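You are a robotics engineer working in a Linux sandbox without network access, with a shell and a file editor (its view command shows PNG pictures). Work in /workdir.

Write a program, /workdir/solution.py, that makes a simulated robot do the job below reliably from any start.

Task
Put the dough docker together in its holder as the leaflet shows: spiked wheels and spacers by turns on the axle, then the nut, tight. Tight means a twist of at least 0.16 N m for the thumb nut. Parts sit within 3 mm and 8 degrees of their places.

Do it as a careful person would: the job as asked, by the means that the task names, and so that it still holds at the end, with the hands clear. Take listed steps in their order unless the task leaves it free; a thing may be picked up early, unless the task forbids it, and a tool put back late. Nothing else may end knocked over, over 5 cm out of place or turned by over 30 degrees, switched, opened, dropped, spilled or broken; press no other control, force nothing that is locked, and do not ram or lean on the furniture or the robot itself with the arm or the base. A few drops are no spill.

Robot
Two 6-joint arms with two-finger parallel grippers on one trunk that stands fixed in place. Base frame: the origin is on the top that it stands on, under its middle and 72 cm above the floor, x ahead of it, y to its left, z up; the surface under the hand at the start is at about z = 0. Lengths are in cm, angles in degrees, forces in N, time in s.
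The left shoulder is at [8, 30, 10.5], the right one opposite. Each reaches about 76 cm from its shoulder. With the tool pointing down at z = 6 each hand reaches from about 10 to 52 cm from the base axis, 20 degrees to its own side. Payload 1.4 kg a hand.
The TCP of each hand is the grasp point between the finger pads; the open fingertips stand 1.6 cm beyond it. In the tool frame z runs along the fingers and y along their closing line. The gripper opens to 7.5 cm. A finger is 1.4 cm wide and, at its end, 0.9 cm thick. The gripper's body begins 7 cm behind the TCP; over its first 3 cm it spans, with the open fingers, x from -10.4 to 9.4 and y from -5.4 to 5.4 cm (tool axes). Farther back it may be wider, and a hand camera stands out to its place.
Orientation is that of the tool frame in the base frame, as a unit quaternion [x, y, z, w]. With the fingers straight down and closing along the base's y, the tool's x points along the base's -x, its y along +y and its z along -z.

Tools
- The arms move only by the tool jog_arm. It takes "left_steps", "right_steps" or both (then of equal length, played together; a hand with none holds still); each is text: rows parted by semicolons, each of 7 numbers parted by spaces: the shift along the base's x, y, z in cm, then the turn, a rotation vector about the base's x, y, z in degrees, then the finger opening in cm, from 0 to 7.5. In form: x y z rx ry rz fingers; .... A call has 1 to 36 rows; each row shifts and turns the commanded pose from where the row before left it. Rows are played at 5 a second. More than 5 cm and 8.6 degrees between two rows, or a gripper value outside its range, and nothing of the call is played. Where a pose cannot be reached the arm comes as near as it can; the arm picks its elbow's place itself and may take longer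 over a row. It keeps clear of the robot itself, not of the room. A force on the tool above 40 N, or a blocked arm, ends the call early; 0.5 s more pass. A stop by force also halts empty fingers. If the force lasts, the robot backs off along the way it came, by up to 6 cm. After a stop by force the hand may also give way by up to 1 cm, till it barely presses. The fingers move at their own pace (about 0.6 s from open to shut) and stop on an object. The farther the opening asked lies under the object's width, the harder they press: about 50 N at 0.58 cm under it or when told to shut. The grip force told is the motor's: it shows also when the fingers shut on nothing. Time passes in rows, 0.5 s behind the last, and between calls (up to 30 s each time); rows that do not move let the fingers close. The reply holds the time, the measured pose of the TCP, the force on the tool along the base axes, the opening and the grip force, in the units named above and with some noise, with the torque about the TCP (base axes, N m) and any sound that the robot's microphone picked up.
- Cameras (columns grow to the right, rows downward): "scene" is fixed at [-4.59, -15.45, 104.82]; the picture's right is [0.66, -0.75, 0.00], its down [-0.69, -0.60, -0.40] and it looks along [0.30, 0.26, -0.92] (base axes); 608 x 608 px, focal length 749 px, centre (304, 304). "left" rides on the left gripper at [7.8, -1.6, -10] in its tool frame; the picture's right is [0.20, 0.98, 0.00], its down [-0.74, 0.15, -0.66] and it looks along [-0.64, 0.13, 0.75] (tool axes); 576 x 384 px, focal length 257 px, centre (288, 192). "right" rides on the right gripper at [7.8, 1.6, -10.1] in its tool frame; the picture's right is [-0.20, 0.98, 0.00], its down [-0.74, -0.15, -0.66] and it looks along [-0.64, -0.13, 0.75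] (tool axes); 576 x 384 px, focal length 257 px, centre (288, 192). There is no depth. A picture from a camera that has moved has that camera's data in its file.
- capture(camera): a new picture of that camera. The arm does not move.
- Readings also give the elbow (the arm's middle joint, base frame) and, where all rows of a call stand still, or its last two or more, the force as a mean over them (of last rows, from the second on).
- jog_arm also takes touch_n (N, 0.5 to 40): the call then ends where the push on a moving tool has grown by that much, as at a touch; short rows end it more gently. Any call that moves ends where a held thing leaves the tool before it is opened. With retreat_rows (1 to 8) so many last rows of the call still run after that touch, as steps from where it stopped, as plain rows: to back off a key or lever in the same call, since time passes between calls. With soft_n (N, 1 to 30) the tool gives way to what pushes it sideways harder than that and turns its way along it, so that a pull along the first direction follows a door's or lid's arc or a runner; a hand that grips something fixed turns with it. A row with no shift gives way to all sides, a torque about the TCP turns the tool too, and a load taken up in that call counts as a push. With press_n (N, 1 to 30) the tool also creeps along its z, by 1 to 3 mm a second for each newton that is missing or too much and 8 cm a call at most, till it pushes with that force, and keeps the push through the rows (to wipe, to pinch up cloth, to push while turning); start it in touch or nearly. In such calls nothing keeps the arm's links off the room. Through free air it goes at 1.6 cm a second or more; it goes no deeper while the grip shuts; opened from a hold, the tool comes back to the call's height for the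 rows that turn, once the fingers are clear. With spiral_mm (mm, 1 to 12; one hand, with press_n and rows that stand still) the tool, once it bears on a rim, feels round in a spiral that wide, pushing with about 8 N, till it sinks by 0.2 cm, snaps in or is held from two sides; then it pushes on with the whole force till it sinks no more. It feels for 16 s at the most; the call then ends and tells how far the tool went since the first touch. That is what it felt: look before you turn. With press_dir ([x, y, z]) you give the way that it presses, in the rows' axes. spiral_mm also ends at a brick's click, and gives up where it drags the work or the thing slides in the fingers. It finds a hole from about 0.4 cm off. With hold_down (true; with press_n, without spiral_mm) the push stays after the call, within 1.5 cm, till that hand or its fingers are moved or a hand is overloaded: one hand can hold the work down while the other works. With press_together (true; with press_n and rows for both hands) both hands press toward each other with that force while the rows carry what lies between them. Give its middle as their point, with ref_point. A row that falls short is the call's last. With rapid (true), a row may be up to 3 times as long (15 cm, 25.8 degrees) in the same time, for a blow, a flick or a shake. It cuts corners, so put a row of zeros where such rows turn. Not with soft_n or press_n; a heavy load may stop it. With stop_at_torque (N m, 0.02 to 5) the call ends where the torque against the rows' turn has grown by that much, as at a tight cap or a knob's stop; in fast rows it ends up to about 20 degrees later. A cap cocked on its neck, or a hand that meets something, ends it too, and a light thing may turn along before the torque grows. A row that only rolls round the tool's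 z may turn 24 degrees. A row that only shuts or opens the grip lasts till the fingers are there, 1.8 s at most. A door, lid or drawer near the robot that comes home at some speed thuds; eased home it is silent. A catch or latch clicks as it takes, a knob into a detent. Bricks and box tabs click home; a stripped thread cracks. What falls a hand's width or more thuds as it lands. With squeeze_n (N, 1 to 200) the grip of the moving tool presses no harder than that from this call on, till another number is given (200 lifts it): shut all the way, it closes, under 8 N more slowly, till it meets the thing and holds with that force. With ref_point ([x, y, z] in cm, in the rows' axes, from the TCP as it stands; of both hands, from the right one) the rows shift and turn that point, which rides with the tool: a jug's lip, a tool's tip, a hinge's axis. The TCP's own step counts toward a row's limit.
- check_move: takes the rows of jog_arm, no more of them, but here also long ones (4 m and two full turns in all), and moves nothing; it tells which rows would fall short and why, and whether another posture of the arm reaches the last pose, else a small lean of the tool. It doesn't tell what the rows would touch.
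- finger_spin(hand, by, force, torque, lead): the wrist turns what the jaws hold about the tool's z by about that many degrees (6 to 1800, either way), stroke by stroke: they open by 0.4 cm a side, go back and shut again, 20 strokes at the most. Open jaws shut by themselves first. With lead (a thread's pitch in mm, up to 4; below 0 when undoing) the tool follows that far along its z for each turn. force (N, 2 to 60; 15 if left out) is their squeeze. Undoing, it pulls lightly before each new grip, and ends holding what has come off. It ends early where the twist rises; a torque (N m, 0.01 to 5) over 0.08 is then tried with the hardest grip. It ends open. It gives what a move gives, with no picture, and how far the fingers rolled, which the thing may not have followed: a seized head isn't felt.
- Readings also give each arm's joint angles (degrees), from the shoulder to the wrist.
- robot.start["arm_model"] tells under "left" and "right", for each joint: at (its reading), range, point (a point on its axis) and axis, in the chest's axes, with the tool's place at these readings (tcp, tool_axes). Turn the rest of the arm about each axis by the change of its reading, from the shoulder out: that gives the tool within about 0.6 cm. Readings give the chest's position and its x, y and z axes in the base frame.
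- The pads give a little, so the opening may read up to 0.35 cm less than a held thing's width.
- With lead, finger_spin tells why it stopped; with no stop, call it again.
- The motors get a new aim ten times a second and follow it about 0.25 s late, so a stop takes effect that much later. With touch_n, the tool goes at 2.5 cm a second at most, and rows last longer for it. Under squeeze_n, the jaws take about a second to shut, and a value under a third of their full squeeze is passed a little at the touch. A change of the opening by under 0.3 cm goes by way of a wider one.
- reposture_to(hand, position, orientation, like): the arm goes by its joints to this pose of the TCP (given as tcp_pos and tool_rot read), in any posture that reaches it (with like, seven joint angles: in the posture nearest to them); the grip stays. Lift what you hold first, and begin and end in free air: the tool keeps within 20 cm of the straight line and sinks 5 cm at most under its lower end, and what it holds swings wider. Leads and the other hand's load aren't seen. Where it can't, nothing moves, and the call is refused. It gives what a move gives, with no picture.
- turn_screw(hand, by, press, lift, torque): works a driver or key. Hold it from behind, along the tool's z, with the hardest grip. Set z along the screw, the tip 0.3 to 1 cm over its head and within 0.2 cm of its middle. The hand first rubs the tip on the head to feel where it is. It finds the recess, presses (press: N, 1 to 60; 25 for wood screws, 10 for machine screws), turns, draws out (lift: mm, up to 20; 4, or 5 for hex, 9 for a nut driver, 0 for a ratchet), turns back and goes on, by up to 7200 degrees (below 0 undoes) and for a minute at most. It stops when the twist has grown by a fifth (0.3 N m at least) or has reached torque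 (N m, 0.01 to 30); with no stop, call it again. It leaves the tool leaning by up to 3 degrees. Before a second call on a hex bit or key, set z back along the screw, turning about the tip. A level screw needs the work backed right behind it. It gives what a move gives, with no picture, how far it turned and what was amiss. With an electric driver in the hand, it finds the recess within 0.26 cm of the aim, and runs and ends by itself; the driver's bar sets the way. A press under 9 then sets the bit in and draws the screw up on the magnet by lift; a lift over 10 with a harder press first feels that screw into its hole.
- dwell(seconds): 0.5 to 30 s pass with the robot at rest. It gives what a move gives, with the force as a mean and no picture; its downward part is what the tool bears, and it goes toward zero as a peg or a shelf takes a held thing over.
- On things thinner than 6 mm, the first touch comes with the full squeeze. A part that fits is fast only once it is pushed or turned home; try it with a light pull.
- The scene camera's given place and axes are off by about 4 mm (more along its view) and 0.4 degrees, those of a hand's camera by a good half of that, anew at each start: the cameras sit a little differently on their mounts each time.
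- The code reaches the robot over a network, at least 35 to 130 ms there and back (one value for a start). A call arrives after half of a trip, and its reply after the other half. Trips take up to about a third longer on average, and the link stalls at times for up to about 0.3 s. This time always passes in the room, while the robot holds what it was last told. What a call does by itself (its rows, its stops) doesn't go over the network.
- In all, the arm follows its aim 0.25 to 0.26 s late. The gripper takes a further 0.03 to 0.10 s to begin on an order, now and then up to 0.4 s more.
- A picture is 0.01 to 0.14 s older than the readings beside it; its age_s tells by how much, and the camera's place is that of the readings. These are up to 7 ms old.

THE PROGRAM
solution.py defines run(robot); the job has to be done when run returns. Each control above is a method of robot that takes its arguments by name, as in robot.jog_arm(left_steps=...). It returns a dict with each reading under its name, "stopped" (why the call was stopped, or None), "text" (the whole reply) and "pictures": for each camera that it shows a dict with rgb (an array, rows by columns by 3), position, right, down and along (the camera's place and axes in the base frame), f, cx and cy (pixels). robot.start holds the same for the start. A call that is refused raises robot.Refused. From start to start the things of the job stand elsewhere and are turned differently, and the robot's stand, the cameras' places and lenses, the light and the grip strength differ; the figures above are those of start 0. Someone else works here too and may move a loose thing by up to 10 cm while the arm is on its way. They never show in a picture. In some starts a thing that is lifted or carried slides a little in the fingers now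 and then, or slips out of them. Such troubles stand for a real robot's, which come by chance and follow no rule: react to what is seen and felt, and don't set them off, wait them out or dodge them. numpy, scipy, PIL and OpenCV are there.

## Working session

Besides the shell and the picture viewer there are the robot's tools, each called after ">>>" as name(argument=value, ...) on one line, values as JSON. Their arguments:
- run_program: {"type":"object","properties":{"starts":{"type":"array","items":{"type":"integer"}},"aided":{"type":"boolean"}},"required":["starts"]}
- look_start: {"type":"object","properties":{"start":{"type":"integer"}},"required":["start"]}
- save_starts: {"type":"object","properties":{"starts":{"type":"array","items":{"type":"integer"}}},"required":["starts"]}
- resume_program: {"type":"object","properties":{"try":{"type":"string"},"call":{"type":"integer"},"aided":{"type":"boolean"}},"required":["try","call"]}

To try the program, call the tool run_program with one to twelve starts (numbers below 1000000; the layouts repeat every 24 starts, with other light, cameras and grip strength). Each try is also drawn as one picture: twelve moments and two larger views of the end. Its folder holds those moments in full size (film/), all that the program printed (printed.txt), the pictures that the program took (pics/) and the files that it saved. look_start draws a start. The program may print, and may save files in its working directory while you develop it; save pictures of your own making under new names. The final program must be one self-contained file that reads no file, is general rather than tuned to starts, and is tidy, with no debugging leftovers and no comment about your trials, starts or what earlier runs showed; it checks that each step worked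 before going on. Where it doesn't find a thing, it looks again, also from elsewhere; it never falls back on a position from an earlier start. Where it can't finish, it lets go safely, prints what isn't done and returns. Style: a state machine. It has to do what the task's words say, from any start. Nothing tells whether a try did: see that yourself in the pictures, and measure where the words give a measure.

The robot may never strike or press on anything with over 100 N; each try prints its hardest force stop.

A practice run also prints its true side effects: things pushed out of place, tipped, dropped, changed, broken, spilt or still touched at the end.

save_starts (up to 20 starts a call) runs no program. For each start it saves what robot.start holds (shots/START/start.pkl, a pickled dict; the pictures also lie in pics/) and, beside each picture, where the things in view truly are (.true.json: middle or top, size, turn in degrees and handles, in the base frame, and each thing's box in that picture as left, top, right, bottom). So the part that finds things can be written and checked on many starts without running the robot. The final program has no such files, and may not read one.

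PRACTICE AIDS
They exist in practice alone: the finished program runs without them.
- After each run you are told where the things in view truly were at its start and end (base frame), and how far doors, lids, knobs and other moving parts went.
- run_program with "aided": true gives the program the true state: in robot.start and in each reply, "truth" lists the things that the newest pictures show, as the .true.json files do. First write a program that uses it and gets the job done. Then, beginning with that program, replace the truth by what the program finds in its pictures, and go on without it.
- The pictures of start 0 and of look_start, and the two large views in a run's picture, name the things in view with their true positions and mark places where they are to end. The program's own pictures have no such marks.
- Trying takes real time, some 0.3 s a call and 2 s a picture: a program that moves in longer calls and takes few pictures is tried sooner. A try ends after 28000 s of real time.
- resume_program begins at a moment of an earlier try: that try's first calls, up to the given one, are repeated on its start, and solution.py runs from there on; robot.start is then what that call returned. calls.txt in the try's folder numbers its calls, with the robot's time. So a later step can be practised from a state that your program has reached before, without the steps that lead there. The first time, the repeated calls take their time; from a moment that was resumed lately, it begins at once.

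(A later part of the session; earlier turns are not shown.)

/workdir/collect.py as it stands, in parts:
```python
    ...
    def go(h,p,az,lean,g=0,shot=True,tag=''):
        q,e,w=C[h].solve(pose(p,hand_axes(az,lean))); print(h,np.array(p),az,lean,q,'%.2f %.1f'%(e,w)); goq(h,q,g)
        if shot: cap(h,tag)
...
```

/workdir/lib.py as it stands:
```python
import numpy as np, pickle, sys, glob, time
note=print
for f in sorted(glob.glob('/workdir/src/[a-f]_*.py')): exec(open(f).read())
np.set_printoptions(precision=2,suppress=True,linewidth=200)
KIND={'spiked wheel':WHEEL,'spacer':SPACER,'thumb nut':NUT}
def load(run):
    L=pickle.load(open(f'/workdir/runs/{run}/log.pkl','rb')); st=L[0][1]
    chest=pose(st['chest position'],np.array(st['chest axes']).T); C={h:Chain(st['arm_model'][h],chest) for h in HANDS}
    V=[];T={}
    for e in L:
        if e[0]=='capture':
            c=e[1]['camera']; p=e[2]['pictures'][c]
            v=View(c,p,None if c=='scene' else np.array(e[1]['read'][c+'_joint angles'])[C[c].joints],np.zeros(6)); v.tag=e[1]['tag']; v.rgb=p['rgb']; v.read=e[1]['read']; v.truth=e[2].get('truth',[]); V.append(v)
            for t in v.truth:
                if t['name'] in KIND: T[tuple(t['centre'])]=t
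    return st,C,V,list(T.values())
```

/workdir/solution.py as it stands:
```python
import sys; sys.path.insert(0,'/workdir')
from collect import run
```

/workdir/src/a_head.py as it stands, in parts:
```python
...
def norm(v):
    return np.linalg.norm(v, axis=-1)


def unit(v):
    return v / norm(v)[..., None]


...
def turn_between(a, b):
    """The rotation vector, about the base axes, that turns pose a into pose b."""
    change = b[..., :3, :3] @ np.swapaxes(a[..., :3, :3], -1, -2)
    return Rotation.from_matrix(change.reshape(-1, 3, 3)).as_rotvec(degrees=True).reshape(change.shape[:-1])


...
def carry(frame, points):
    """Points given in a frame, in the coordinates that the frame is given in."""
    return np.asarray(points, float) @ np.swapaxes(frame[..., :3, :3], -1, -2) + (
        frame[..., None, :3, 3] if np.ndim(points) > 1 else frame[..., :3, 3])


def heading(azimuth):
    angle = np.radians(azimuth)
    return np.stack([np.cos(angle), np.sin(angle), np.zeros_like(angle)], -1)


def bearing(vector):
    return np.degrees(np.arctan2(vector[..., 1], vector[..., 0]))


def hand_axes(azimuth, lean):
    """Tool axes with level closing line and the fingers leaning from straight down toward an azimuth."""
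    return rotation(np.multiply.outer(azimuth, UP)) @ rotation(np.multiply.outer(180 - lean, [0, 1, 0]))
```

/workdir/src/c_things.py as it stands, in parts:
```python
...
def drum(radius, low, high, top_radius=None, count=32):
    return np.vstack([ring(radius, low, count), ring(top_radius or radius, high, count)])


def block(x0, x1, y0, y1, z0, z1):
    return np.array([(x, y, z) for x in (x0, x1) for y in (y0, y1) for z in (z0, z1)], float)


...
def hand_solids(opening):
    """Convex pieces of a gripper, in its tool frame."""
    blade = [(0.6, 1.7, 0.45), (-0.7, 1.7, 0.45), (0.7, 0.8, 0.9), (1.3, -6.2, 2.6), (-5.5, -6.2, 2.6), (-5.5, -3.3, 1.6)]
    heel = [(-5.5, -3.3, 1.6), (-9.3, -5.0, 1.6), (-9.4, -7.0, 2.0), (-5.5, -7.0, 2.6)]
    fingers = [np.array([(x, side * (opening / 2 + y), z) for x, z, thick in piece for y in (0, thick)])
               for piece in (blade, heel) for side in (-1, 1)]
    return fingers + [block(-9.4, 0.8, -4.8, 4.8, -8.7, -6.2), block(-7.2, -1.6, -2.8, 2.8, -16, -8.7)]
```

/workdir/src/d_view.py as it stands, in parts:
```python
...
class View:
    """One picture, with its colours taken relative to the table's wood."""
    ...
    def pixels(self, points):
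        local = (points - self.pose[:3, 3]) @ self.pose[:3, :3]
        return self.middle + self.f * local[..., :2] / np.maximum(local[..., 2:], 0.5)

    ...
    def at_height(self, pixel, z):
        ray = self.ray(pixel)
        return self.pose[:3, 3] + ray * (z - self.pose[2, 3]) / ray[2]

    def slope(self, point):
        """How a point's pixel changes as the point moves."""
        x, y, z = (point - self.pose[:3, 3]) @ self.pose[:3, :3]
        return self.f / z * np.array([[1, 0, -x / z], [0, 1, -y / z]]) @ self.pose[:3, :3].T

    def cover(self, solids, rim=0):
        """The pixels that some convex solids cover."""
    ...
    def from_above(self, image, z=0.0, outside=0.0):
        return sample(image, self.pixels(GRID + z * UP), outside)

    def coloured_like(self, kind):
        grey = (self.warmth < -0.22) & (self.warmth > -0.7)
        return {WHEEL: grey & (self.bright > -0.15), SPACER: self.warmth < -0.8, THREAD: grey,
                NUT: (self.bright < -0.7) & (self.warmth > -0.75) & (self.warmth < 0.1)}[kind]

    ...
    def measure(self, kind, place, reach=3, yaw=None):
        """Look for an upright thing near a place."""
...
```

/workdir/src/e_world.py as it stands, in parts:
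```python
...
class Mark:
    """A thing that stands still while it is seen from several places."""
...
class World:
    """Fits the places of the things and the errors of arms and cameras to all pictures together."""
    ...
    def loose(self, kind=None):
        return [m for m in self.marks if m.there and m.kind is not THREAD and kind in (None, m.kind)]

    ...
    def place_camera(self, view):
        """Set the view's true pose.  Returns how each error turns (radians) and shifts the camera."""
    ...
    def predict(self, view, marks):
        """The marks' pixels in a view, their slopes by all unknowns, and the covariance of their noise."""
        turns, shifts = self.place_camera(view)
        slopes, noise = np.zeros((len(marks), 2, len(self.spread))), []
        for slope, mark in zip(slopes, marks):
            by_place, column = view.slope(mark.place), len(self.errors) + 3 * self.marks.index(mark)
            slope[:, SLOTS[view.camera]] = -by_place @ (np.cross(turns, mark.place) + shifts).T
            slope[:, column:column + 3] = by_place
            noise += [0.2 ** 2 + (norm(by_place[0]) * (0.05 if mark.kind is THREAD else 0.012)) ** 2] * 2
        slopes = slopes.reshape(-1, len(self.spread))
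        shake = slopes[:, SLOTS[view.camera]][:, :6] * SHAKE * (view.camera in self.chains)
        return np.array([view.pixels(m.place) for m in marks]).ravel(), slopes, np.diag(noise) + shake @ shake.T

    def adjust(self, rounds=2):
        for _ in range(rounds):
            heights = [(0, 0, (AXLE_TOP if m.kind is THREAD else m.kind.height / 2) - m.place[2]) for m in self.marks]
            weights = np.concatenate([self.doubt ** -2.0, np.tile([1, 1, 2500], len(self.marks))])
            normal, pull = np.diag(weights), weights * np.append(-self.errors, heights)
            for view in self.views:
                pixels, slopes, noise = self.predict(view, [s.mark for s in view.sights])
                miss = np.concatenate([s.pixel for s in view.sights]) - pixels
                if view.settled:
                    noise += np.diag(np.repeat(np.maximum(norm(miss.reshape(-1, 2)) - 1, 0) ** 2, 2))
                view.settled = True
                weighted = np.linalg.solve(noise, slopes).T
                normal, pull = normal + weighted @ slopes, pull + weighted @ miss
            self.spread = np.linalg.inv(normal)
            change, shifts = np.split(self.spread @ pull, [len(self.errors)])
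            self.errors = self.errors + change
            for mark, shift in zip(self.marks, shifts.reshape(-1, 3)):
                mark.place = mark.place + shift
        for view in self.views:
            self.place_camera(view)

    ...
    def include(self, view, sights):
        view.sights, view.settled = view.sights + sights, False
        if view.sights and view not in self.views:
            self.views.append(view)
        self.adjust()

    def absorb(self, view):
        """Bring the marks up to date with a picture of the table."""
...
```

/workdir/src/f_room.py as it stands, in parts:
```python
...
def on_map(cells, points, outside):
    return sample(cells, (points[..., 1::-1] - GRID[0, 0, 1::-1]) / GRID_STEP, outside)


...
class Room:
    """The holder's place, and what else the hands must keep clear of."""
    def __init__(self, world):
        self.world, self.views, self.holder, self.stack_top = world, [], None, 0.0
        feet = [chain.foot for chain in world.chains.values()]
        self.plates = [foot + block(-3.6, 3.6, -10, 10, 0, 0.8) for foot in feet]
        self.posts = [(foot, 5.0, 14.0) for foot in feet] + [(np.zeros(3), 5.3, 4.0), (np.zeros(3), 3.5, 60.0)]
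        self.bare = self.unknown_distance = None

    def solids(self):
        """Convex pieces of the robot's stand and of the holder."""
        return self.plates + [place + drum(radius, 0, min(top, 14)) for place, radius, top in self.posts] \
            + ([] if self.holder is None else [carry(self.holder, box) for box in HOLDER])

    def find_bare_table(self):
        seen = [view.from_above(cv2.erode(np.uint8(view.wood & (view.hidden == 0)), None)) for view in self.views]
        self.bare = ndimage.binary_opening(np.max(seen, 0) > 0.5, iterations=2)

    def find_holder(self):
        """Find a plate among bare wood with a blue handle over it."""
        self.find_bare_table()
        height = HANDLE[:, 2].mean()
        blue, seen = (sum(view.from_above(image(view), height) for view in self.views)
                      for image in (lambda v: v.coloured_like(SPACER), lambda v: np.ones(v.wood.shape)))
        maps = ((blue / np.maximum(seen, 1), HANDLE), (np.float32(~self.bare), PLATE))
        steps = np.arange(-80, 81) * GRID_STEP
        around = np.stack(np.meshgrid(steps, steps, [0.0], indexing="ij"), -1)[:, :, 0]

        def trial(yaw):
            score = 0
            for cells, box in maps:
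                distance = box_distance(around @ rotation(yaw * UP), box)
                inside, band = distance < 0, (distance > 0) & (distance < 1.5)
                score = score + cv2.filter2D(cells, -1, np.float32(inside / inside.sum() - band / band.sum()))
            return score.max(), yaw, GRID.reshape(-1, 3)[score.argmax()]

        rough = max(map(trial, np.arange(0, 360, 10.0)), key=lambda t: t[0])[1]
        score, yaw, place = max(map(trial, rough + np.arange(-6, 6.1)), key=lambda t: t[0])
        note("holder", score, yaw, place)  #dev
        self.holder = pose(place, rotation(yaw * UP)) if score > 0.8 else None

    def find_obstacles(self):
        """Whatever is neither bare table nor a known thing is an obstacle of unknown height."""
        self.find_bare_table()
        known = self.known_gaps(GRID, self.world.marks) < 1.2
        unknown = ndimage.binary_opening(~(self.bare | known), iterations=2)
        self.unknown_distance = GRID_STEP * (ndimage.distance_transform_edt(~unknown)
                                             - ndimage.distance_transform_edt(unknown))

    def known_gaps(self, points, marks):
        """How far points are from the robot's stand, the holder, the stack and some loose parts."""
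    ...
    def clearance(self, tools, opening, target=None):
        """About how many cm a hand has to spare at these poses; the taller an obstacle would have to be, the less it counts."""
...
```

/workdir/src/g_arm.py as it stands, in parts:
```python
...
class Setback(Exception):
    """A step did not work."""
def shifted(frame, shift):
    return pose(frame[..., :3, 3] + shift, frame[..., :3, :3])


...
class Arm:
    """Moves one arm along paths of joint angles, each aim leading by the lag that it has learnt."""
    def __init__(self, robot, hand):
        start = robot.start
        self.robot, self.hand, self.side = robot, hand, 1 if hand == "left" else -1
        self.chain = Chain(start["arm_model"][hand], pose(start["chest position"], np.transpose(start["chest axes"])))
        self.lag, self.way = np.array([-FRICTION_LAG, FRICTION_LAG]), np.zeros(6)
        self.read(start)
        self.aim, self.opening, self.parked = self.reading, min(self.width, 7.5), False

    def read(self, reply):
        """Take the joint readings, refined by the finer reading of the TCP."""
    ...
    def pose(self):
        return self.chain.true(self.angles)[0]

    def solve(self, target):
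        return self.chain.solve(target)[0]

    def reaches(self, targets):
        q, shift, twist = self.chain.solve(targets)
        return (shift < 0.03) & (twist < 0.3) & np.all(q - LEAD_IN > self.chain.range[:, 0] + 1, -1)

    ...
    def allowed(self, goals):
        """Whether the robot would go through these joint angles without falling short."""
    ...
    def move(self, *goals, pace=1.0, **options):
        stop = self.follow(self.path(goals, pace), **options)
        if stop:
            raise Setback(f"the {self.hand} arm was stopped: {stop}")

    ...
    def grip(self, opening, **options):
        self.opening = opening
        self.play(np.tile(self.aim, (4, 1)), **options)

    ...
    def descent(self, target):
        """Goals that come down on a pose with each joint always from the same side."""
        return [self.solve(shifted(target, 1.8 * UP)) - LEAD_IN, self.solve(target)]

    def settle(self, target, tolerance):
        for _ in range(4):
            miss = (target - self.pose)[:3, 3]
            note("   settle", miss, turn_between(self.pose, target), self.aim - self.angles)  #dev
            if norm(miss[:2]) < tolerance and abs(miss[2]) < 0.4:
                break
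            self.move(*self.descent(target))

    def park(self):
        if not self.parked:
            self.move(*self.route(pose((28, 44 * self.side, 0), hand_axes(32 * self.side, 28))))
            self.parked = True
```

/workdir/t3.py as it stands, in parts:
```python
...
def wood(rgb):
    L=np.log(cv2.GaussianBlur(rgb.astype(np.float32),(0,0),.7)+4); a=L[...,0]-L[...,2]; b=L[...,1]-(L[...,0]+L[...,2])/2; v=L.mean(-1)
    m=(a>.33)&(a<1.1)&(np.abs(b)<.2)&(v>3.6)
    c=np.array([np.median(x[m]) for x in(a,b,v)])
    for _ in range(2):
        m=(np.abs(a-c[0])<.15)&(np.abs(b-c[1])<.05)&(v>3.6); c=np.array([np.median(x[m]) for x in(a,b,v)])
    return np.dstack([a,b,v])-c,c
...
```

View /workdir/v/a.png

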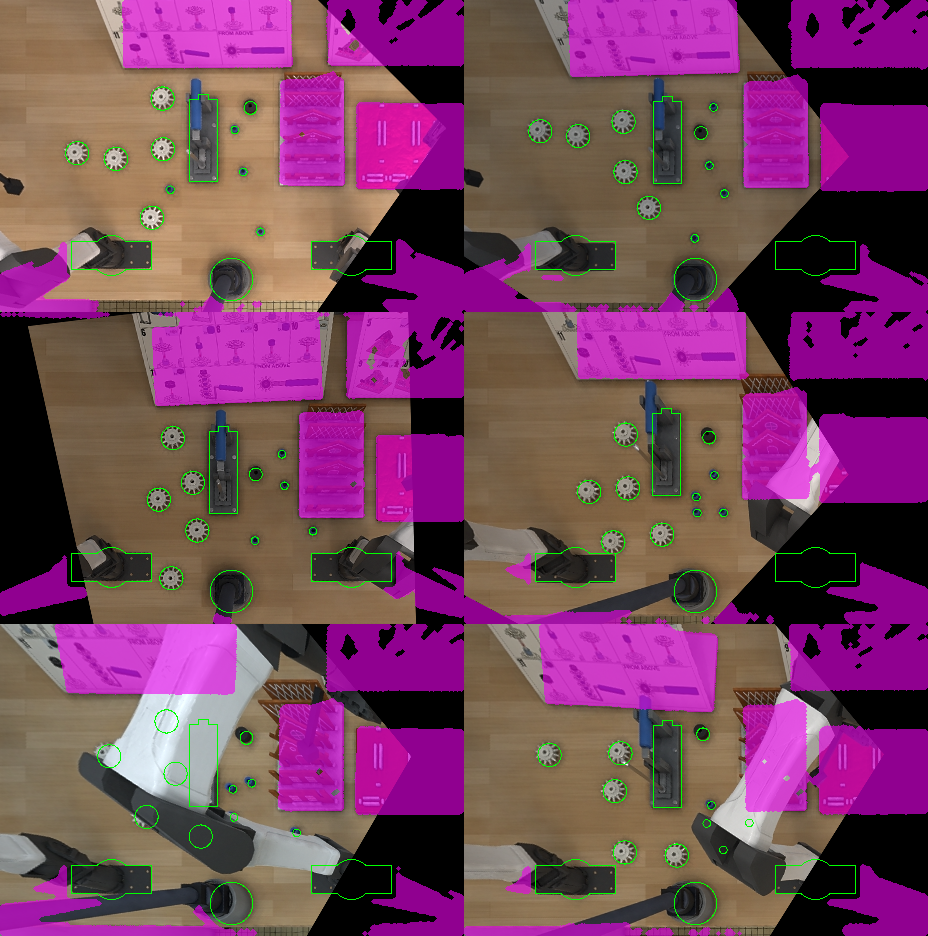

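View /workdir/v/b.png

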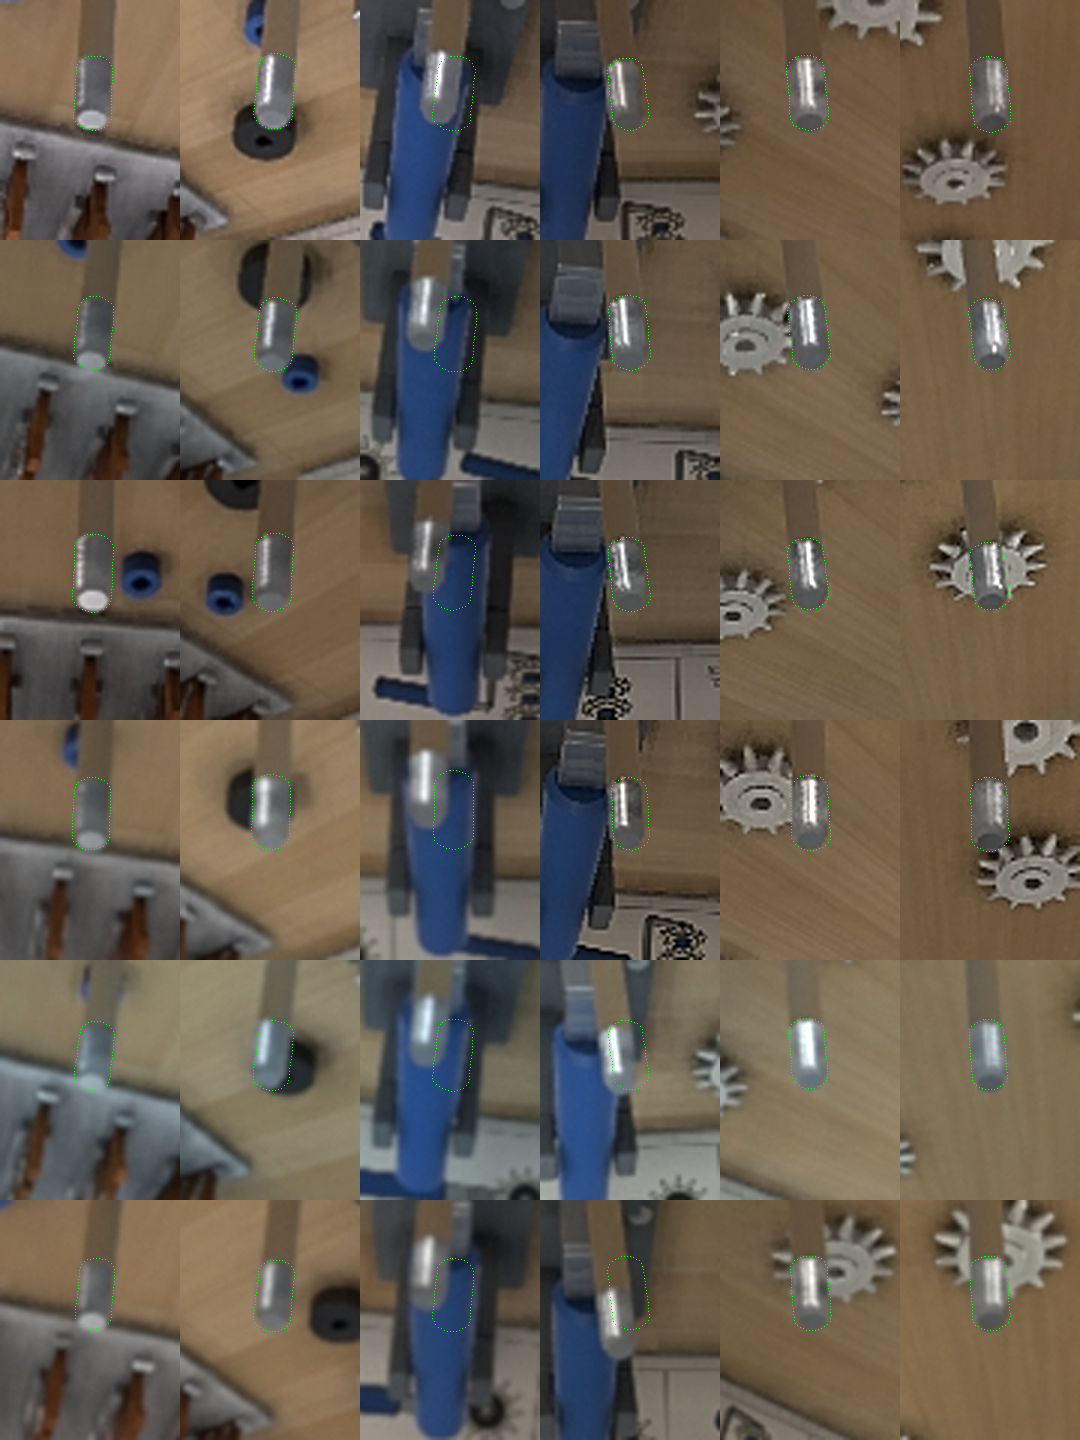

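```bash
cd /workdir && cat > t9.py <<'E'
from lib import *
import re
def hist(s):
    H={'left':[],'right':[]}
    for l in open(f'runs/016_start{s}/out.txt'):
        m=re.findall(r'\[([^\]]*)\]',l); H[l.split()[0]].append(np.array(m[1].split(),float))
    return H
for s in (4,10,16,23,2):
    st,C,V,T=load(f'016_start{s}'); W=World(C); R=Room(W); t0=time.time(); H=hist(s); K={h:0 for h in HANDS}
    for v in V:
        h=v.camera
        if h=='scene': continue
        while np.abs(H[h][K[h]]-v.q).max()>2.5: K[h]+=1
        v.way=np.clip((H[h][K[h]]-H[h][K[h]-1])/1.5,-1,1)
    rk=[t for v in V for t in v.truth if t['name']=='large panel holder'][0]['centre']; ax=np.array([rk[0]-8.3,rk[1]+27,15.4])
    tip=W.add(Mark(THREAD,ax.copy())); k=0
    for v in V:
        W.place_camera(v)
        v.hidden=v.cover(R.solids()+([carry(v.tool,q) for q in hand_solids(v.read[v.camera+'_grip_width'])] if v.camera!='scene' else []),2)
        W.absorb(v); R.views.append(v)
        if v.tag=='axle':
            k+=1
            if k in (3,4): continue
            h=v.hidden; v.hidden=h*0
            g=v.measure(THREAD,tip.place,14 if not tip.sightings else 8); v.hidden=h
            if g.fit>.6: g.mark=tip; tip.sightings+=1; W.include(v,[g])
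    print(s,tip.place-ax)
    for h in HANDS: print('  ',W.errors[SLOTS[h]].reshape(5,6)[[0,2,3,4]].ravel())
    for v in W.views:
        for g in v.sights:
            if g.mark is tip: print('    ',v.camera,g.pixel-v.pixels(tip.place),'parts',np.mean([g.pixel-v.pixels(g.mark.place) for g in v.sights if g.mark is not tip],0),len(v.sights),v.way)
    r=np.array([g.pixel-v.pixels(g.mark.place) for v in W.views for g in v.sights if g.mark is not tip and v.camera!='scene']); print('   res',r.std(0))
E
python t9.py
```

```text
4 [ 0.25 -0.01 -0.03]
   [-0.07  0.39 -0.08 -1.02 -0.06  0.19  0.17  0.02 -0.01  0.01  0.09  0.03  0.09 -1.11  0.   -0.03  0.08 -0.28  0.17  0.2   0.2  -0.1   0.09  0.31]
   [-0.14 -0.12  0.14 -1.   -0.53 -0.12  0.13  0.04 -0.01 -0.02  0.09  0.03  0.12 -0.59 -0.01 -0.18 -0.01 -0.3   0.15 -0.02  0.04 -0.12 -0.03  0.22]
     left [ 0.47 -0.64] parts [0.17 0.24] 5 [-1.  1. -1.  1. -1. -1.]
     left [ 0.73 -0.68] parts [0.45 0.3 ] 4 [ 1. -1.  1. -1.  1.  1.]
     right [-0.46 -0.73] parts [-0.06 -0.13] 7 [-1. -1.  1. -1. -1. -1.]
     right [-0.29 -1.18] parts [ 0.22 -0.18] 7 [-1.  1. -1.  1. -1. -1.]
   res [0.4 0.3]
10 [-0.34 -0.08 -0.03]
   [-0.31  0.16  0.19  0.81 -0.98 -0.03  0.12  0.01 -0.02  0.02  0.07  0.01  0.12 -0.85  0.01  0.33  0.12 -0.11  0.29 -0.04 -0.06  0.03 -0.03  0.22]
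   [-0.38  0.04  0.37  1.94 -1.22 -0.55  0.17  0.04 -0.01 -0.01  0.08  0.04 -0.19 -0.82 -0.02  0.75 -0.07 -0.25  0.35  0.05 -0.04  0.2   0.12  0.33]
     left [ 0.8  -1.34] parts [ 0.14 -0.31] 5 [-1.  1. -1.  1. -1. -1.]
     left [ 0.51 -0.7 ] parts [0.38 0.15] 5 [ 1. -1.  1. -1.  1.  1.]
     right [ 0.24 -0.38] parts [0.3  0.01] 5 [-1. -1.  1. -1. -1. -1.]
     right [ 0.15 -0.97] parts [0.49 0.07] 4 [-1.  1. -1.  1. -1. -1.]
   res [0.47 0.35]
16 [ 0.1   0.   -0.01]
   [ 0.67  0.29  0.02 -2.59  2.19  2.4   0.16  0.01 -0.03  0.01  0.09  0.02  0.03 -0.82 -0.03 -0.79  0.07 -0.01  0.21  0.16  0.15 -0.1   0.13  0.2 ]
   [ 0.3   0.29  0.3   1.32  1.74  5.15  0.17 -0.   -0.02  0.03  0.1   0.04  0.08 -1.01  0.01  0.77  0.01 -0.23  0.14 -0.27 -0.14 -0.09 -0.23 -0.26]
     left [-0.04  0.22] parts [0.12 0.03] 6 [-1.  1. -1.  1. -1. -1.]
     left [ 0.83 -0.47] parts [0.45 0.25] 5 [ 1. -1.  1. -1.  1.  1.]
     right [ 0.16 -0.25] parts [0.15 0.03] 4 [-1. -1.  1. -1. -1. -1.]
     right [-0.36 -0.43] parts [ 0.07 -0.13] 6 [-1.  1. -1.  1. -1. -1.]
   res [0.25 0.26]
23 [-0.26  0.11 -0.01]
   [ 0.92  0.67  0.26  1.28  2.5  -3.16  0.16  0.01  0.02  0.02  0.03  0.06  0.23 -1.86 -0.04  0.76 -0.31 -0.28  0.44 -0.15 -0.06 -0.07 -0.    0.26]
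   [ 0.89  1.03  0.38 -1.    1.38 -2.    0.15  0.03 -0.01 -0.02  0.12  0.06  0.4  -1.54  0.04  0.01  0.31  0.06  0.14  0.06  0.1  -0.17  0.03 -0.26]
     left [ 0.07 -0.16] parts [0.03 0.29] 5 [-1.  1. -1.  1. -1. -1.]
     left [-0.64 -1.06] parts [-0.11 -0.21] 5 [ 1. -1.  1. -1.  1.  1.]
     right [ 1.23 -0.42] parts [ 1.45 -0.51] 4 [-1. -1.  1. -1. -1. -1.]
     right [-0.53 -0.45] parts [ 0.19 -0.16] 5 [-1.  1. -1.  1. -1. -1.]
   res [0.37 0.32]
2 [-0.29  0.18 -0.02]
   [-0.28  0.73  0.    1.62 -0.67 -2.17  0.11  0.03 -0.03 -0.03  0.04  0.02 -0.19 -1.55  0.01  0.68  0.02 -0.24  0.45 -0.11 -0.12  0.14 -0.09 -0.06]
   [ 0.78  0.25  0.25 -1.62  1.15  3.19  0.18  0.02 -0.01  0.    0.09  0.07  0.19 -1.15  0.03 -0.49 -0.02 -0.21 -0.11 -0.2  -0.16  0.07 -0.04 -0.03]
     left [ 0.68 -2.07] parts [0.2  0.01] 6 [-1.  1. -1.  1. -1. -1.]
     left [ 0.37 -1.13] parts [ 0.36 -0.03] 5 [ 1. -1.  1. -1.  1.  1.]
     right [0.18 0.04] parts [0.46 0.29] 4 [-1. -1.  1. -1. -1. -1.]
     right [-0.19 -0.42] parts [0.28 0.15] 5 [-1.  1. -1.  1. -1. -1.]
   res [0.39 0.31]
```

```bash
cd /workdir && python - <<'E'
s=open('src/e_world.py').read()
old=s[s.index("            heights = ["):s.index("            normal, pull = np.diag")]
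s=s.replace(old,'''            heights = [(0, 0, (AXLE_TOP if m.kind is THREAD else m.kind.height / 2) - m.place[2]) for m in self.marks]
            doubts = [(1, 1, 0.1 if m.kind is THREAD else 0.02) for m in self.marks]
            weights = np.append(self.doubt, doubts) ** -2.0
''')
s=s.replace("(0.05 if mark.kind is THREAD else 0.012)","(0.03 if mark.kind is THREAD else 0.012)")
open('src/e_world.py','w').write(s)
s=open('src/g_arm.py').read()
s=s.replace('''        self.aim, self.opening, self.parked = self.reading, min(self.width, 7.5), False
''','''        self.aim, self.opening, self.parked = self.reading, min(self.width, 7.5), False
        self.eye = carry(np.linalg.inv(self.pose), start["pictures"][hand]["position"])
''')
open('src/g_arm.py','w').write(s)
E
cat > src/h_job.py <<'E'


# ---------------------------------------------------------------- the job

# Where the left hand looks at the table from (x, y, azimuth, lean); the right hand mirrors them.
LOOKOUTS = [(30, 28, -30, 22), (38, 18, -75, 25), (34, 10, -120, 25), (20, 15, -55, 25), (13, 6, -20, 25), (14, 6, -85, 25)]
AZIMUTHS = np.arange(-180, 180, 5.0)
LEANS = (20, 25, 30, 10, 0)     # the arms reach the axle's top only with leaning fingers
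GRASP_HEIGHT, PAD_AHEAD = 1.95, 0.35
SQUEEZE = 22
HOVER = 2.5                     # gap between a part and the axle's tip while they are lined up
SEARCH = [(0, 0), (0, 0), (0.15, 0), (-0.15, 0), (0, 0.15), (0, -0.15), (0.28, 0), (-0.28, 0)]
MOST_SETBACKS = 25


class State(Enum):
    SURVEY = auto()
    CHOOSE = auto()
    GRASP = auto()
    THREAD = auto()
    LOWER = auto()
    VERIFY = auto()
    SET_DOWN = auto()
    SCREW = auto()
    RECOVER = auto()
    FINISH = auto()
    DONE = auto()


@dataclass
class Plan:
    """How to take a part; one taken with a lean that is of no use at the axle is first set down elsewhere."""
    mark: Mark
    arm: Arm
    azimuth: float
    lean: float
    direct: bool


def grasp_pose(place, azimuth, lean):
    return pose(place * [1, 1, 0] + GRASP_HEIGHT * UP - PAD_AHEAD * heading(azimuth), hand_axes(azimuth, lean))


def wrapped(angle, period=360):
    return (angle + period / 2) % period - period / 2


class Job:
    def __init__(self, robot):
        self.robot, self.arms = robot, [Arm(robot, hand) for hand in HANDS]
        self.world = World({arm.hand: arm.chain for arm in self.arms})
        self.room = Room(self.world)
        self.tip = self.plan = self.entry = None
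        self.held = None        # the middle of the part in the fingers, in the tool frame
        self.seated, self.setbacks, self.tight = 0, 0, False

    def run(self):
        state = State.SURVEY
        while state is not State.DONE:
            note("==", state.name, self.seated)  #dev
            try:
                state = getattr(self, state.name.lower())()
            except (Setback, self.robot.Refused) as setback:
                print(f"{state.name.lower()}: {setback}")
                self.setbacks += 1
                state = State.DONE if state is State.FINISH else \
                    State.RECOVER if self.setbacks < MOST_SETBACKS else State.FINISH

    @property
    def kind(self):
        return ORDER[self.seated]

    # ------------------------------------------------------------ looking

    def look(self, arm=None):
        camera = arm.hand if arm else "scene"
        view = View(camera, self.robot.capture(camera=camera)["pictures"][camera], *((arm.reading, arm.way) if arm else ()))
        self.world.place_camera(view)
        if arm:
            view.hidden = view.cover([carry(view.tool, solid) for solid in hand_solids(arm.width)])
        return view

    def scan(self, arm=None):
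        """Take a picture and learn from it what lies on the table."""
        view = self.look(arm)
        fingers = view.hidden
        carried = [] if self.held is None else [carry(view.tool, self.held) + drum(self.kind.radius + 0.3, -1, 1)]
        view.hidden = fingers | view.cover(self.room.solids() + carried, 1)
        self.world.absorb(view)
        self.room.add(view)
        view.hidden = fingers
        return view

    def sight_tip(self, view, reach=0.5):
        """The axle's tip on this picture's ray to it, if it shows clearly."""
        sight = view.measure(THREAD, self.tip.place, reach * norm(view.slope(self.tip.place)[0]))
        note("   tip fit %.2f" % sight.fit, sight.pixel - view.pixels(self.tip.place))  #dev
        if sight.fit < 0.72:
            return None
        sight.mark, self.tip.sightings = self.tip, self.tip.sightings + 1
        self.world.include(view, [sight])
        return view.nearest(sight.pixel, self.tip.place)

    def sight_held(self, view):
        """The held part's middle on this picture's ray to it."""
        expected = carry(view.tool, self.held)
        sight = view.measure(self.kind, expected, 8)
        note("   held fit %.2f" % sight.fit, sight.pixel - view.pixels(expected))  #dev
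        return view.nearest(sight.pixel, expected) if sight.fit > 0.45 else None

    # ------------------------------------------------------------ planning

    def over_tip(self, azimuth, lean, gap):
        """The tool's pose that has the held part, or one as it would be held, so far over the axle's tip."""
        if self.held is None:
            return shifted(grasp_pose(self.tip.place, azimuth, lean), (self.tip.place[2] + gap) * UP)
        axes = hand_axes(azimuth, lean)
        return pose(self.tip.place + (gap + self.kind.height / 2) * UP - axes @ self.held, axes)

    def entries(self, arm, lean):
        """Azimuths from which an arm can thread a part, first those with bare table behind the tip."""
        over = self.over_tip(AZIMUTHS, lean, HOVER)
        fine = arm.reaches(shifted(over, 1.8 * UP)) & arm.reaches(shifted(over, -8 * UP))
        eyes = carry(over, arm.eye)[:, None, None]
        rays = self.tip.place + np.array([0.3, -0.6, -1.5])[:, None, None] * UP - eyes
        behind = (eyes + rays * (np.array([8.0, 4.0, 0.7])[:, None] - eyes[..., 2:]) / rays[..., 2:])
        bare = np.minimum(self.room.known_gaps(behind, self.world.loose()),
                          on_map(self.room.unknown_distance, behind[:, :, 2:], 0.0)).min((1, 2)).clip(max=2.2)
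        cost = np.abs(wrapped(AZIMUTHS - bearing(self.tip.place - arm.chain.foot))) / 40 - bare
        return [azimuth for _, azimuth in sorted(zip(cost[fine], AZIMUTHS[fine]))]

    def plans(self):
        """All ways of taking a part of the kind that is due, the best first."""
        self.room.find_obstacles()
        direct = {(arm, lean): lean >= 15 and len(self.entries(arm, lean)) > 8 for arm in self.arms for lean in LEANS}
        rated = []
        for mark in self.world.loose(self.kind):
            azimuths = AZIMUTHS[::2] if not mark.kind.period else AZIMUTHS[::3] + mark.yaw % 15
            bonus = 0.4 * (norm((mark.place - self.tip.place)[:2]) < 11) + 0.3 * min(mark.sightings, 3) - 0.5 * mark.failures
            for lean in LEANS:
                grasps = grasp_pose(mark.place, azimuths, lean)
                room = self.room.clearance(grasps, mark.kind.opening, mark)
                for arm in self.arms:
                    span = (mark.place - arm.chain.foot)[:2]
                    twist = np.abs(wrapped(azimuths - bearing(span)))
                    merit = room + bonus - twist / 200 - abs(norm(span) - 28) / 50 - abs(lean - 20) / 50 + direct[arm, lean]
                    fine = arm.reaches(grasps) & arm.reaches(shifted(grasps, 4 * UP)) & (room > -0.5)
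                    rated += [(m, Plan(mark, arm, azimuth, lean, direct[arm, lean]), r)
                              for m, azimuth, r in zip(merit[fine], azimuths[fine], room[fine])]
        rated.sort(key=lambda t: -t[0])
        for m, p, r in rated: p.dev = "merit %.2f room %.2f" % (m, r)  #dev
        return [plan for _, plan, _ in rated]

    def make_way(self, arm):
        for other in self.arms:
            if other is not arm:
                other.park()

    # ------------------------------------------------------------ the states

    def survey(self):
        """Find the parts, the holder and the axle's tip, and with them the errors of arms and cameras."""
        self.make_way(None)
        self.room.forget()
        self.tip = None
        self.scan()
        for arm in self.arms:
            self.make_way(arm)
            for x, y, azimuth, lean in LOOKOUTS:
                route = arm.route(pose((x, y * arm.side, 0), hand_axes(azimuth * arm.side, lean)))
                if arm.allowed(route):
                    arm.move(*route)
                    self.scan(arm)
            if not self.room.find_holder():
                continue
            self.room.find_obstacles()
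            self.tip = self.tip or self.world.add(Mark(THREAD, self.room.holder[:3, 3] + AXLE_TOP * UP))
            tried = []
            for azimuth in self.entries(arm, 28):
                route = arm.route(shifted(self.over_tip(azimuth, 28, 0), -1.5 * heading(azimuth)))
                if len(tried) < 3 and all(abs(azimuth - other) >= 25 for other in tried) and arm.allowed(route):
                    arm.move(*route)
                    self.sight_tip(self.scan(arm), 0.6 if self.tip.sightings else 1.3)
                    tried.append(azimuth)
        if not self.tip or self.tip.sightings < 2:
            self.tip = None
            raise Setback("the axle was not found")
        self.room.holder[:2, 3] = self.tip.place[:2]
        note("tip", self.tip.place, [(m.kind.name, m.sightings, m.place[:2]) for m in self.world.loose()])  #dev
        return State.CHOOSE

    def choose(self):
        """Pick a part, an arm and a direction that the robot allows."""
        refused = []
        for plan in self.plans():
            if any(p.mark is plan.mark and p.arm is plan.arm and abs(wrapped(p.azimuth - plan.azimuth)) < 8
                   and abs(p.lean - plan.lean) < 8 for p in refused):
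                continue
            self.make_way(plan.arm)
            grasp = grasp_pose(plan.mark.place, plan.azimuth, plan.lean)
            note("plan", plan.mark.place, plan.arm.hand, plan.azimuth, plan.lean, plan.direct, plan.dev)  #dev
            if plan.arm.allowed(plan.arm.route(grasp) + plan.arm.descent(grasp)):
                self.plan = plan
                return State.GRASP
            note("     ", plan.arm.verdict[:150])  #dev
            refused.append(plan)
            if len(refused) > 80:
                break
        self.tip = None
        raise Setback(f"no {self.kind.name} can be seen and reached")

    def grasp(self):
        """Come down over the part, correcting by sight, and take it."""
        plan, arm, kind = self.plan, self.plan.arm, self.kind

        def locate():
            view = self.scan(arm)
            sight = next((sight for sight in view.sights if sight.mark is plan.mark), None)
            if not sight:
                plan.mark.failures += 1
                raise Setback(f"the {kind.name} is not where it was")
            return grasp_pose(view.at_height(sight.pixel, kind.height / 2), plan.azimuth, plan.lean)

        arm.opening = kind.opening
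        grasp = grasp_pose(plan.mark.place, plan.azimuth, plan.lean)
        arm.move(*arm.route(grasp), arm.solve(shifted(grasp, 7 * UP)))
        arm.move(*arm.descent(shifted(locate(), 2.2 * UP)))
        grasp = locate()
        arm.settle(shifted(grasp, 2.2 * UP), 0.12)
        arm.move(arm.solve(grasp), learn=False)
        note("   down", (grasp - arm.pose)[:3, 3], turn_between(arm.pose, grasp), arm.force)  #dev
        arm.grip(0, squeeze_n=SQUEEZE)
        view = self.look(arm)
        sight = view.measure(kind, carry(view.tool, carry(np.linalg.inv(grasp), grasp[:3, 3] + PAD_AHEAD * heading(plan.azimuth) + (kind.height / 2 - GRASP_HEIGHT) * UP)), 10)
        self.held = carry(np.linalg.inv(view.tool), view.at_height(sight.pixel, kind.height / 2))
        note("   grip", arm.width, "fit %.2f" % sight.fit, "held", self.held, "yaw", wrapped(sight.yaw - plan.azimuth, 30), (grasp - arm.pose)[:3, 3])  #dev
        plan.mark.there = False
        if not kind.widths[0] < arm.width < kind.widths[1] or sight.fit < 0.45 or abs(self.held[1]) > 0.5:
            plan.mark.failures, plan.mark.there, self.held = plan.mark.failures + 1, True, None
            arm.grip(kind.opening)
            raise Setback(f"the grip on the {kind.name} was poor")
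        return State.THREAD if plan.direct else State.SET_DOWN

    def check_grip(self):
        if not self.kind.widths[0] < self.plan.arm.width < self.kind.widths[1]:
            raise Setback(f"the {self.kind.name} slipped in the fingers")

    def line_up(self, aside):
        """Bring the held part over the tip by sight.  Returns the shift that would lay it on the tip."""
        arm, lean = self.plan.arm, self.plan.lean
        for _ in range(3):
            self.check_grip()
            view = self.scan(arm)
            tip, part = self.sight_tip(view), self.sight_held(view)
            if part is None:
                raise Setback(f"the {self.kind.name} does not show in the fingers")
            shift = (self.tip.place if tip is None else tip) + aside + self.kind.height / 2 * UP - part
            note("   miss", shift)  #dev
            if norm(shift[:2]) < 0.06:
                break
            arm.settle(pose(arm.pose[:3, 3] + shift + HOVER * UP + (arm.pose[:3, :3] - hand_axes(self.entry, lean)) @ self.held, hand_axes(self.entry, lean)), 0.05)
            shift = shift + (view.tool @ np.append(self.held, 1) - arm.pose @ np.append(self.held, 1))[:3]
        return shift

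    def thread(self):
        """Carry the part to the axle and put it over the tip."""
        arm, lean = self.plan.arm, self.plan.lean
        for self.entry in self.entries(arm, lean)[:12]:
            over = self.over_tip(self.entry, lean, HOVER)
            route = arm.route(over) + arm.descent(over)
            if arm.allowed(route + [arm.solve(shifted(over, -8 * UP))]):
                break
            note("   entry refused", self.entry, arm.verdict[:150])  #dev
        else:
            return State.SET_DOWN
        note("   entry", self.entry)  #dev
        arm.move(*route)
        for ahead, left in SEARCH:
            shift = self.line_up(ahead * heading(self.entry) + left * heading(self.entry + 90))
            depth = 0.5 if self.kind is NUT else 0.9
            goal = arm.pose[:3, 3] + shift - depth * UP
            arm.shift(shift - depth * UP, learn=False)
            note("   in", goal - arm.pose[:3, 3], arm.force, arm.aim - arm.angles)  #dev
            self.look(arm)  #dev
            if arm.pose[2, 3] - goal[2] < 0.3:
                return State.SCREW if self.kind is NUT else State.LOWER
            arm.move(arm.solve(shifted(arm.pose, 2 * UP)), *arm.descent(self.over_tip(self.entry, lean, HOVER)))
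        return State.SET_DOWN

    def lower(self):
        """Take the part down the axle as far as the hand can go, and let go."""
        arm = self.plan.arm
        underside = carry(arm.pose, self.held)[2] - self.kind.height / 2
        goal = max(SEATS[self.seated] + 0.25, AXLE_TOP - 5)
        arm.shift((goal - underside) * UP, pace=0.6, learn=False)
        note("   low", carry(arm.pose, self.held)[2] - self.kind.height / 2 - goal, arm.force)  #dev
        arm.grip(self.kind.opening)
        self.held = None
        return State.VERIFY

    def verify(self):
        arm = self.plan.arm
        arm.move(arm.solve(self.over_tip(self.entry, self.plan.lean, HOVER)))
        view = self.scan(arm)
        self.sight_tip(view)
        self.seated += 1
        self.room.stack_top = SEATS[self.seated]
        return State.CHOOSE

    def set_down(self):
        return State.FINISH

    def screw(self):
        return State.DONE

    def recover(self):
        if self.held is not None:
            return State.FINISH
        return State.CHOOSE if self.tip else State.SURVEY

    def finish(self):
        self.make_way(None)
        return State.DONE


def run(robot):
    Job(robot).run()
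E
python - <<'E'
s=open('/workdir/src/d_view.py').read()
s=s.replace('''    def slope(self, point):''','''    def nearest(self, pixel, point):
        """The point of a pixel's ray that is nearest to another."""
        ray = unit(self.ray(pixel))
        return self.pose[:3, 3] + ray * ((point - self.pose[:3, 3]) @ ray)

    def slope(self, point):''')
open('/workdir/src/d_view.py','w').write(s)
s=open('/workdir/src/f_room.py').read()
old=s[s.index("        self.world, self.views, self.holder"):s.index("        maps = (")]
s=s.replace(old,'''        self.world, self.stack_top = world, 0.0
        feet = [chain.foot for chain in world.chains.values()]
        self.plates = [foot + block(-3.6, 3.6, -10, 10, 0, 0.8) for foot in feet]
        self.posts = [(foot, 5.0, 14.0) for foot in feet] + [(np.zeros(3), 5.3, 4.0), (np.zeros(3), 3.5, 60.0)]
        self.views, self.holder, self.unknown_distance = [], None, None

    def solids(self):
        """Convex pieces of the robot's stand and of the holder with the stack."""
        pieces = self.plates + [place + drum(radius, 0, min(top, 14)) for place, radius, top in self.posts]
        if self.holder is not None:
            pieces += [carry(self.holder, solid) for solid in HOLDER + [drum(WHEEL.radius, 0, self.stack_top)]]
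        return pieces

    def add(self, view):
        self.views.append((view, cv2.erode(np.uint8(view.wood & (view.hidden == 0)), None)))

    def bare_table(self):
        return ndimage.binary_opening(np.max([view.from_above(wood) for view, wood in self.views], 0) > 0.5, iterations=2)

    def find_holder(self):
        """Find a plate among bare wood with a blue handle over it."""
        height = HANDLE[:, 2].mean()
        blue = sum(view.from_above(view.coloured_like(SPACER), height) for view, _ in self.views)
        seen = sum(view.from_above(np.ones(wood.shape), height) for view, wood in self.views)
''')
s=s.replace("np.float32(~self.bare)","np.float32(~self.bare_table())").replace("        self.find_bare_table()\n        known","        known").replace("~(self.bare | known)","~(self.bare_table() | known)")
s=s.replace("if score > 0.8 else None\n","if score > 0.8 else None\n        return self.holder is not None\n")
open('/workdir/src/f_room.py','w').write(s)
s=open('/workdir/src/h_job.py').read()
s=s.replace("        self.room.forget()\n        self.tip = None\n","        self.room.views, self.room.holder, self.tip = [], None, None\n")
open('/workdir/src/h_job.py','w').write(s)
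E
cat > build.py <<'E'
import glob,sys,re
src=''.join(open(f).read() for f in sorted(glob.glob('/workdir/src/[a-z]_*.py')))
clean=''.join(l for l in src.splitlines(True) if not l.rstrip().endswith('#dev'))
open('/workdir/final.py','w').write(clean)
if len(sys.argv)>1 and sys.argv[1]=='final': open('/workdir/solution.py','w').write(clean)
else:
    head=open('/workdir/devhead.py').read(); tail=open('/workdir/devtail.py').read()
    open('/workdir/solution.py','w').write(src+head+tail)
E
cat > devhead.py <<'E'

import sys, pickle, time, traceback
np.set_printoptions(precision=2, suppress=True, linewidth=220)
def note(*a): print(*a)
class Spy:
    def __init__(s, robot):
        s.robot, s.start, s.Refused, s.log, s.n, s.t0, s.count = robot, robot.start, robot.Refused, [('start', robot.start)], 0, time.time(), {}
        s.truth = {}; s.last = robot.start
    def __getattr__(s, name):
        def call(**kw):
            t = time.time(); r = getattr(s.robot, name)(**kw); s.n += 1
            c = s.count.setdefault(name, [0, 0.]); c[0] += 1; c[1] += time.time() - t
            if 'time' in r: s.last = r
            if name == 'capture':
                kw = dict(kw, tag=s.n, read={k: v for k, v in s.last.items() if k not in ('pictures', 'text', 'truth')})
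                s.truth = r.get('truth', [])
            if name != 'check_move': s.log.append((name, kw, r))
            return r
        return call
E
cat > devtail.py <<'E'

NAMES = {'wheel': 'spiked wheel', 'spacer': 'spacer', 'nut': 'thumb nut'}
_look = Job.look
def look(self, arm=None):
    v = _look(self, arm); spy = self.robot; v.n = spy.n; spy.log[-1][1].update(way=v.way, reading=v.q, pose=v.pose, tool=v.tool, held=self.held, tip=None if self.tip is None else self.tip.place, seated=self.seated)
    if spy.truth and self.seated < 10 and self.tip is not None and arm:
        ts = [t for t in spy.truth if t['name'] == NAMES[self.kind.name] and t['centre'][2] > 1.2 and t['centre'][2] > SEATS[self.seated] - .3]
        if ts: print('   [%d truth' % spy.n, [(t['centre'], t['tilt']) for t in ts], '' if self.held is None else carry(v.tool, self.held) - self.tip.place, ']')
    return v
Job.look = look
def run(robot):
    out = sys.stdout; sys.stdout = open('out.txt', 'w', buffering=1); spy = Spy(robot); job = Job(spy)
    try: job.run()
    except Exception: traceback.print_exc(file=sys.stdout)
    finally:
        s = 'seated %d tight %s setbacks %d real %.0f cpu %.0f sim %s %s' % (job.seated, job.tight, job.setbacks, time.time() - spy.t0, time.process_time(), spy.last['time'], {k: (a, round(b)) for k, (a, b) in spy.count.items()})
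        print(s); print(s, file=out); pickle.dump(spy.log, open('log.pkl', 'wb'))
E
python build.py && python -c "import solution"
```

```text
(no output)
```

>>> run_program(starts=[4], aided=true)

```text
start 4: the program ran to its end; ended at 398 s after 205 calls; force stops 0; side effects: docker wheel4 is still touched; picture: runs/017_start4/film.png
truly, at the start (base frame, cm): spiked wheel middle [15.2, 19.9, 0.7], turned 157.0 degrees; spacer middle [22.2, 15.3, 0.6], turned 60.0 degrees; spiked wheel middle [31.3, 38.6, 0.7], turned -45.0 degrees; spacer middle [11.7, -7.3, 0.6], turned -94.0 degrees; spiked wheel middle [32.3, 17.1, 0.7], turned -173.0 degrees; spacer middle [37.2, -0.8, 0.6], turned -96.0 degrees; spiked wheel middle [29.9, 28.9, 0.7], turned -53.0 degrees; spacer middle [26.7, -3.0, 0.6], turned -70.0 degrees; spiked wheel middle [45.0, 17.3, 0.7], turned 138.0 degrees; thumb nut middle [42.7, -4.8, 0.9], turned -84.0 degrees; window gable middle [38.5, -20.0, 5.7], turned -90.0 degrees; roof panel middle [43.0, -20.0, 4.9], turned -90.0 degrees; door gable middle [34.0, -20.0, 5.7], turned -90.0 degrees; roof panel middle [47.5, -20.0, 4.9], turned -90.0 degrees; large panel holder middle [36.3, -20.0, 1.0], turned -90.0 degrees; gingerbread wall middle [29.5, -20.0, 3.3], turned -90.0 degrees
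truly, at the end (base frame, cm): spiked wheel middle [15.2, 19.9, 0.7], turned 157.0 degrees; spiked wheel middle [28.0, 7.0, 2.7], turned -142.0 degrees; spacer middle [27.9, 7.0, 9.2], turned -85.0 degrees; spiked wheel middle [27.9, 7.0, 7.9], turned -156.0 degrees; spacer middle [37.2, -0.8, 0.6], turned -96.0 degrees; spiked wheel middle [27.9, 7.0, 5.3], turned -110.0 degrees; spiked wheel middle [27.9, 44.1, 20.4], turned -178.0 degrees; thumb nut middle [42.7, -4.8, 0.9], turned -84.0 degrees; iced cake board middle [33.0, -45.0, 0.9], turned -90.0 degrees; gingerbread chimney middle [29.0, -65.5, 2.0], turned -90.0 degrees; door gable middle [34.0, -20.0, 5.7], turned -90.0 degrees; gingerbread wall middle [29.5, -20.0, 3.3], turned -90.0 degrees; gingerbread wall middle [25.0, -20.0, 3.3], turned -90.0 degrees; gingerbread fence middle [36.5, -66.0, 2.5], turned -90.0 degrees; window gable middle [38.5, -20.0, 5.7], turned -90.0 degrees; gingerbread man middle [41.7, -66.0, 3.7], turned -90.0 degrees
seated 6 tight False setbacks 1 real 596 cpu 101 sim 398.2 {'jog_arm': (107, 355), 'capture': (66, 100), 'check_move': (32, 42)}
```

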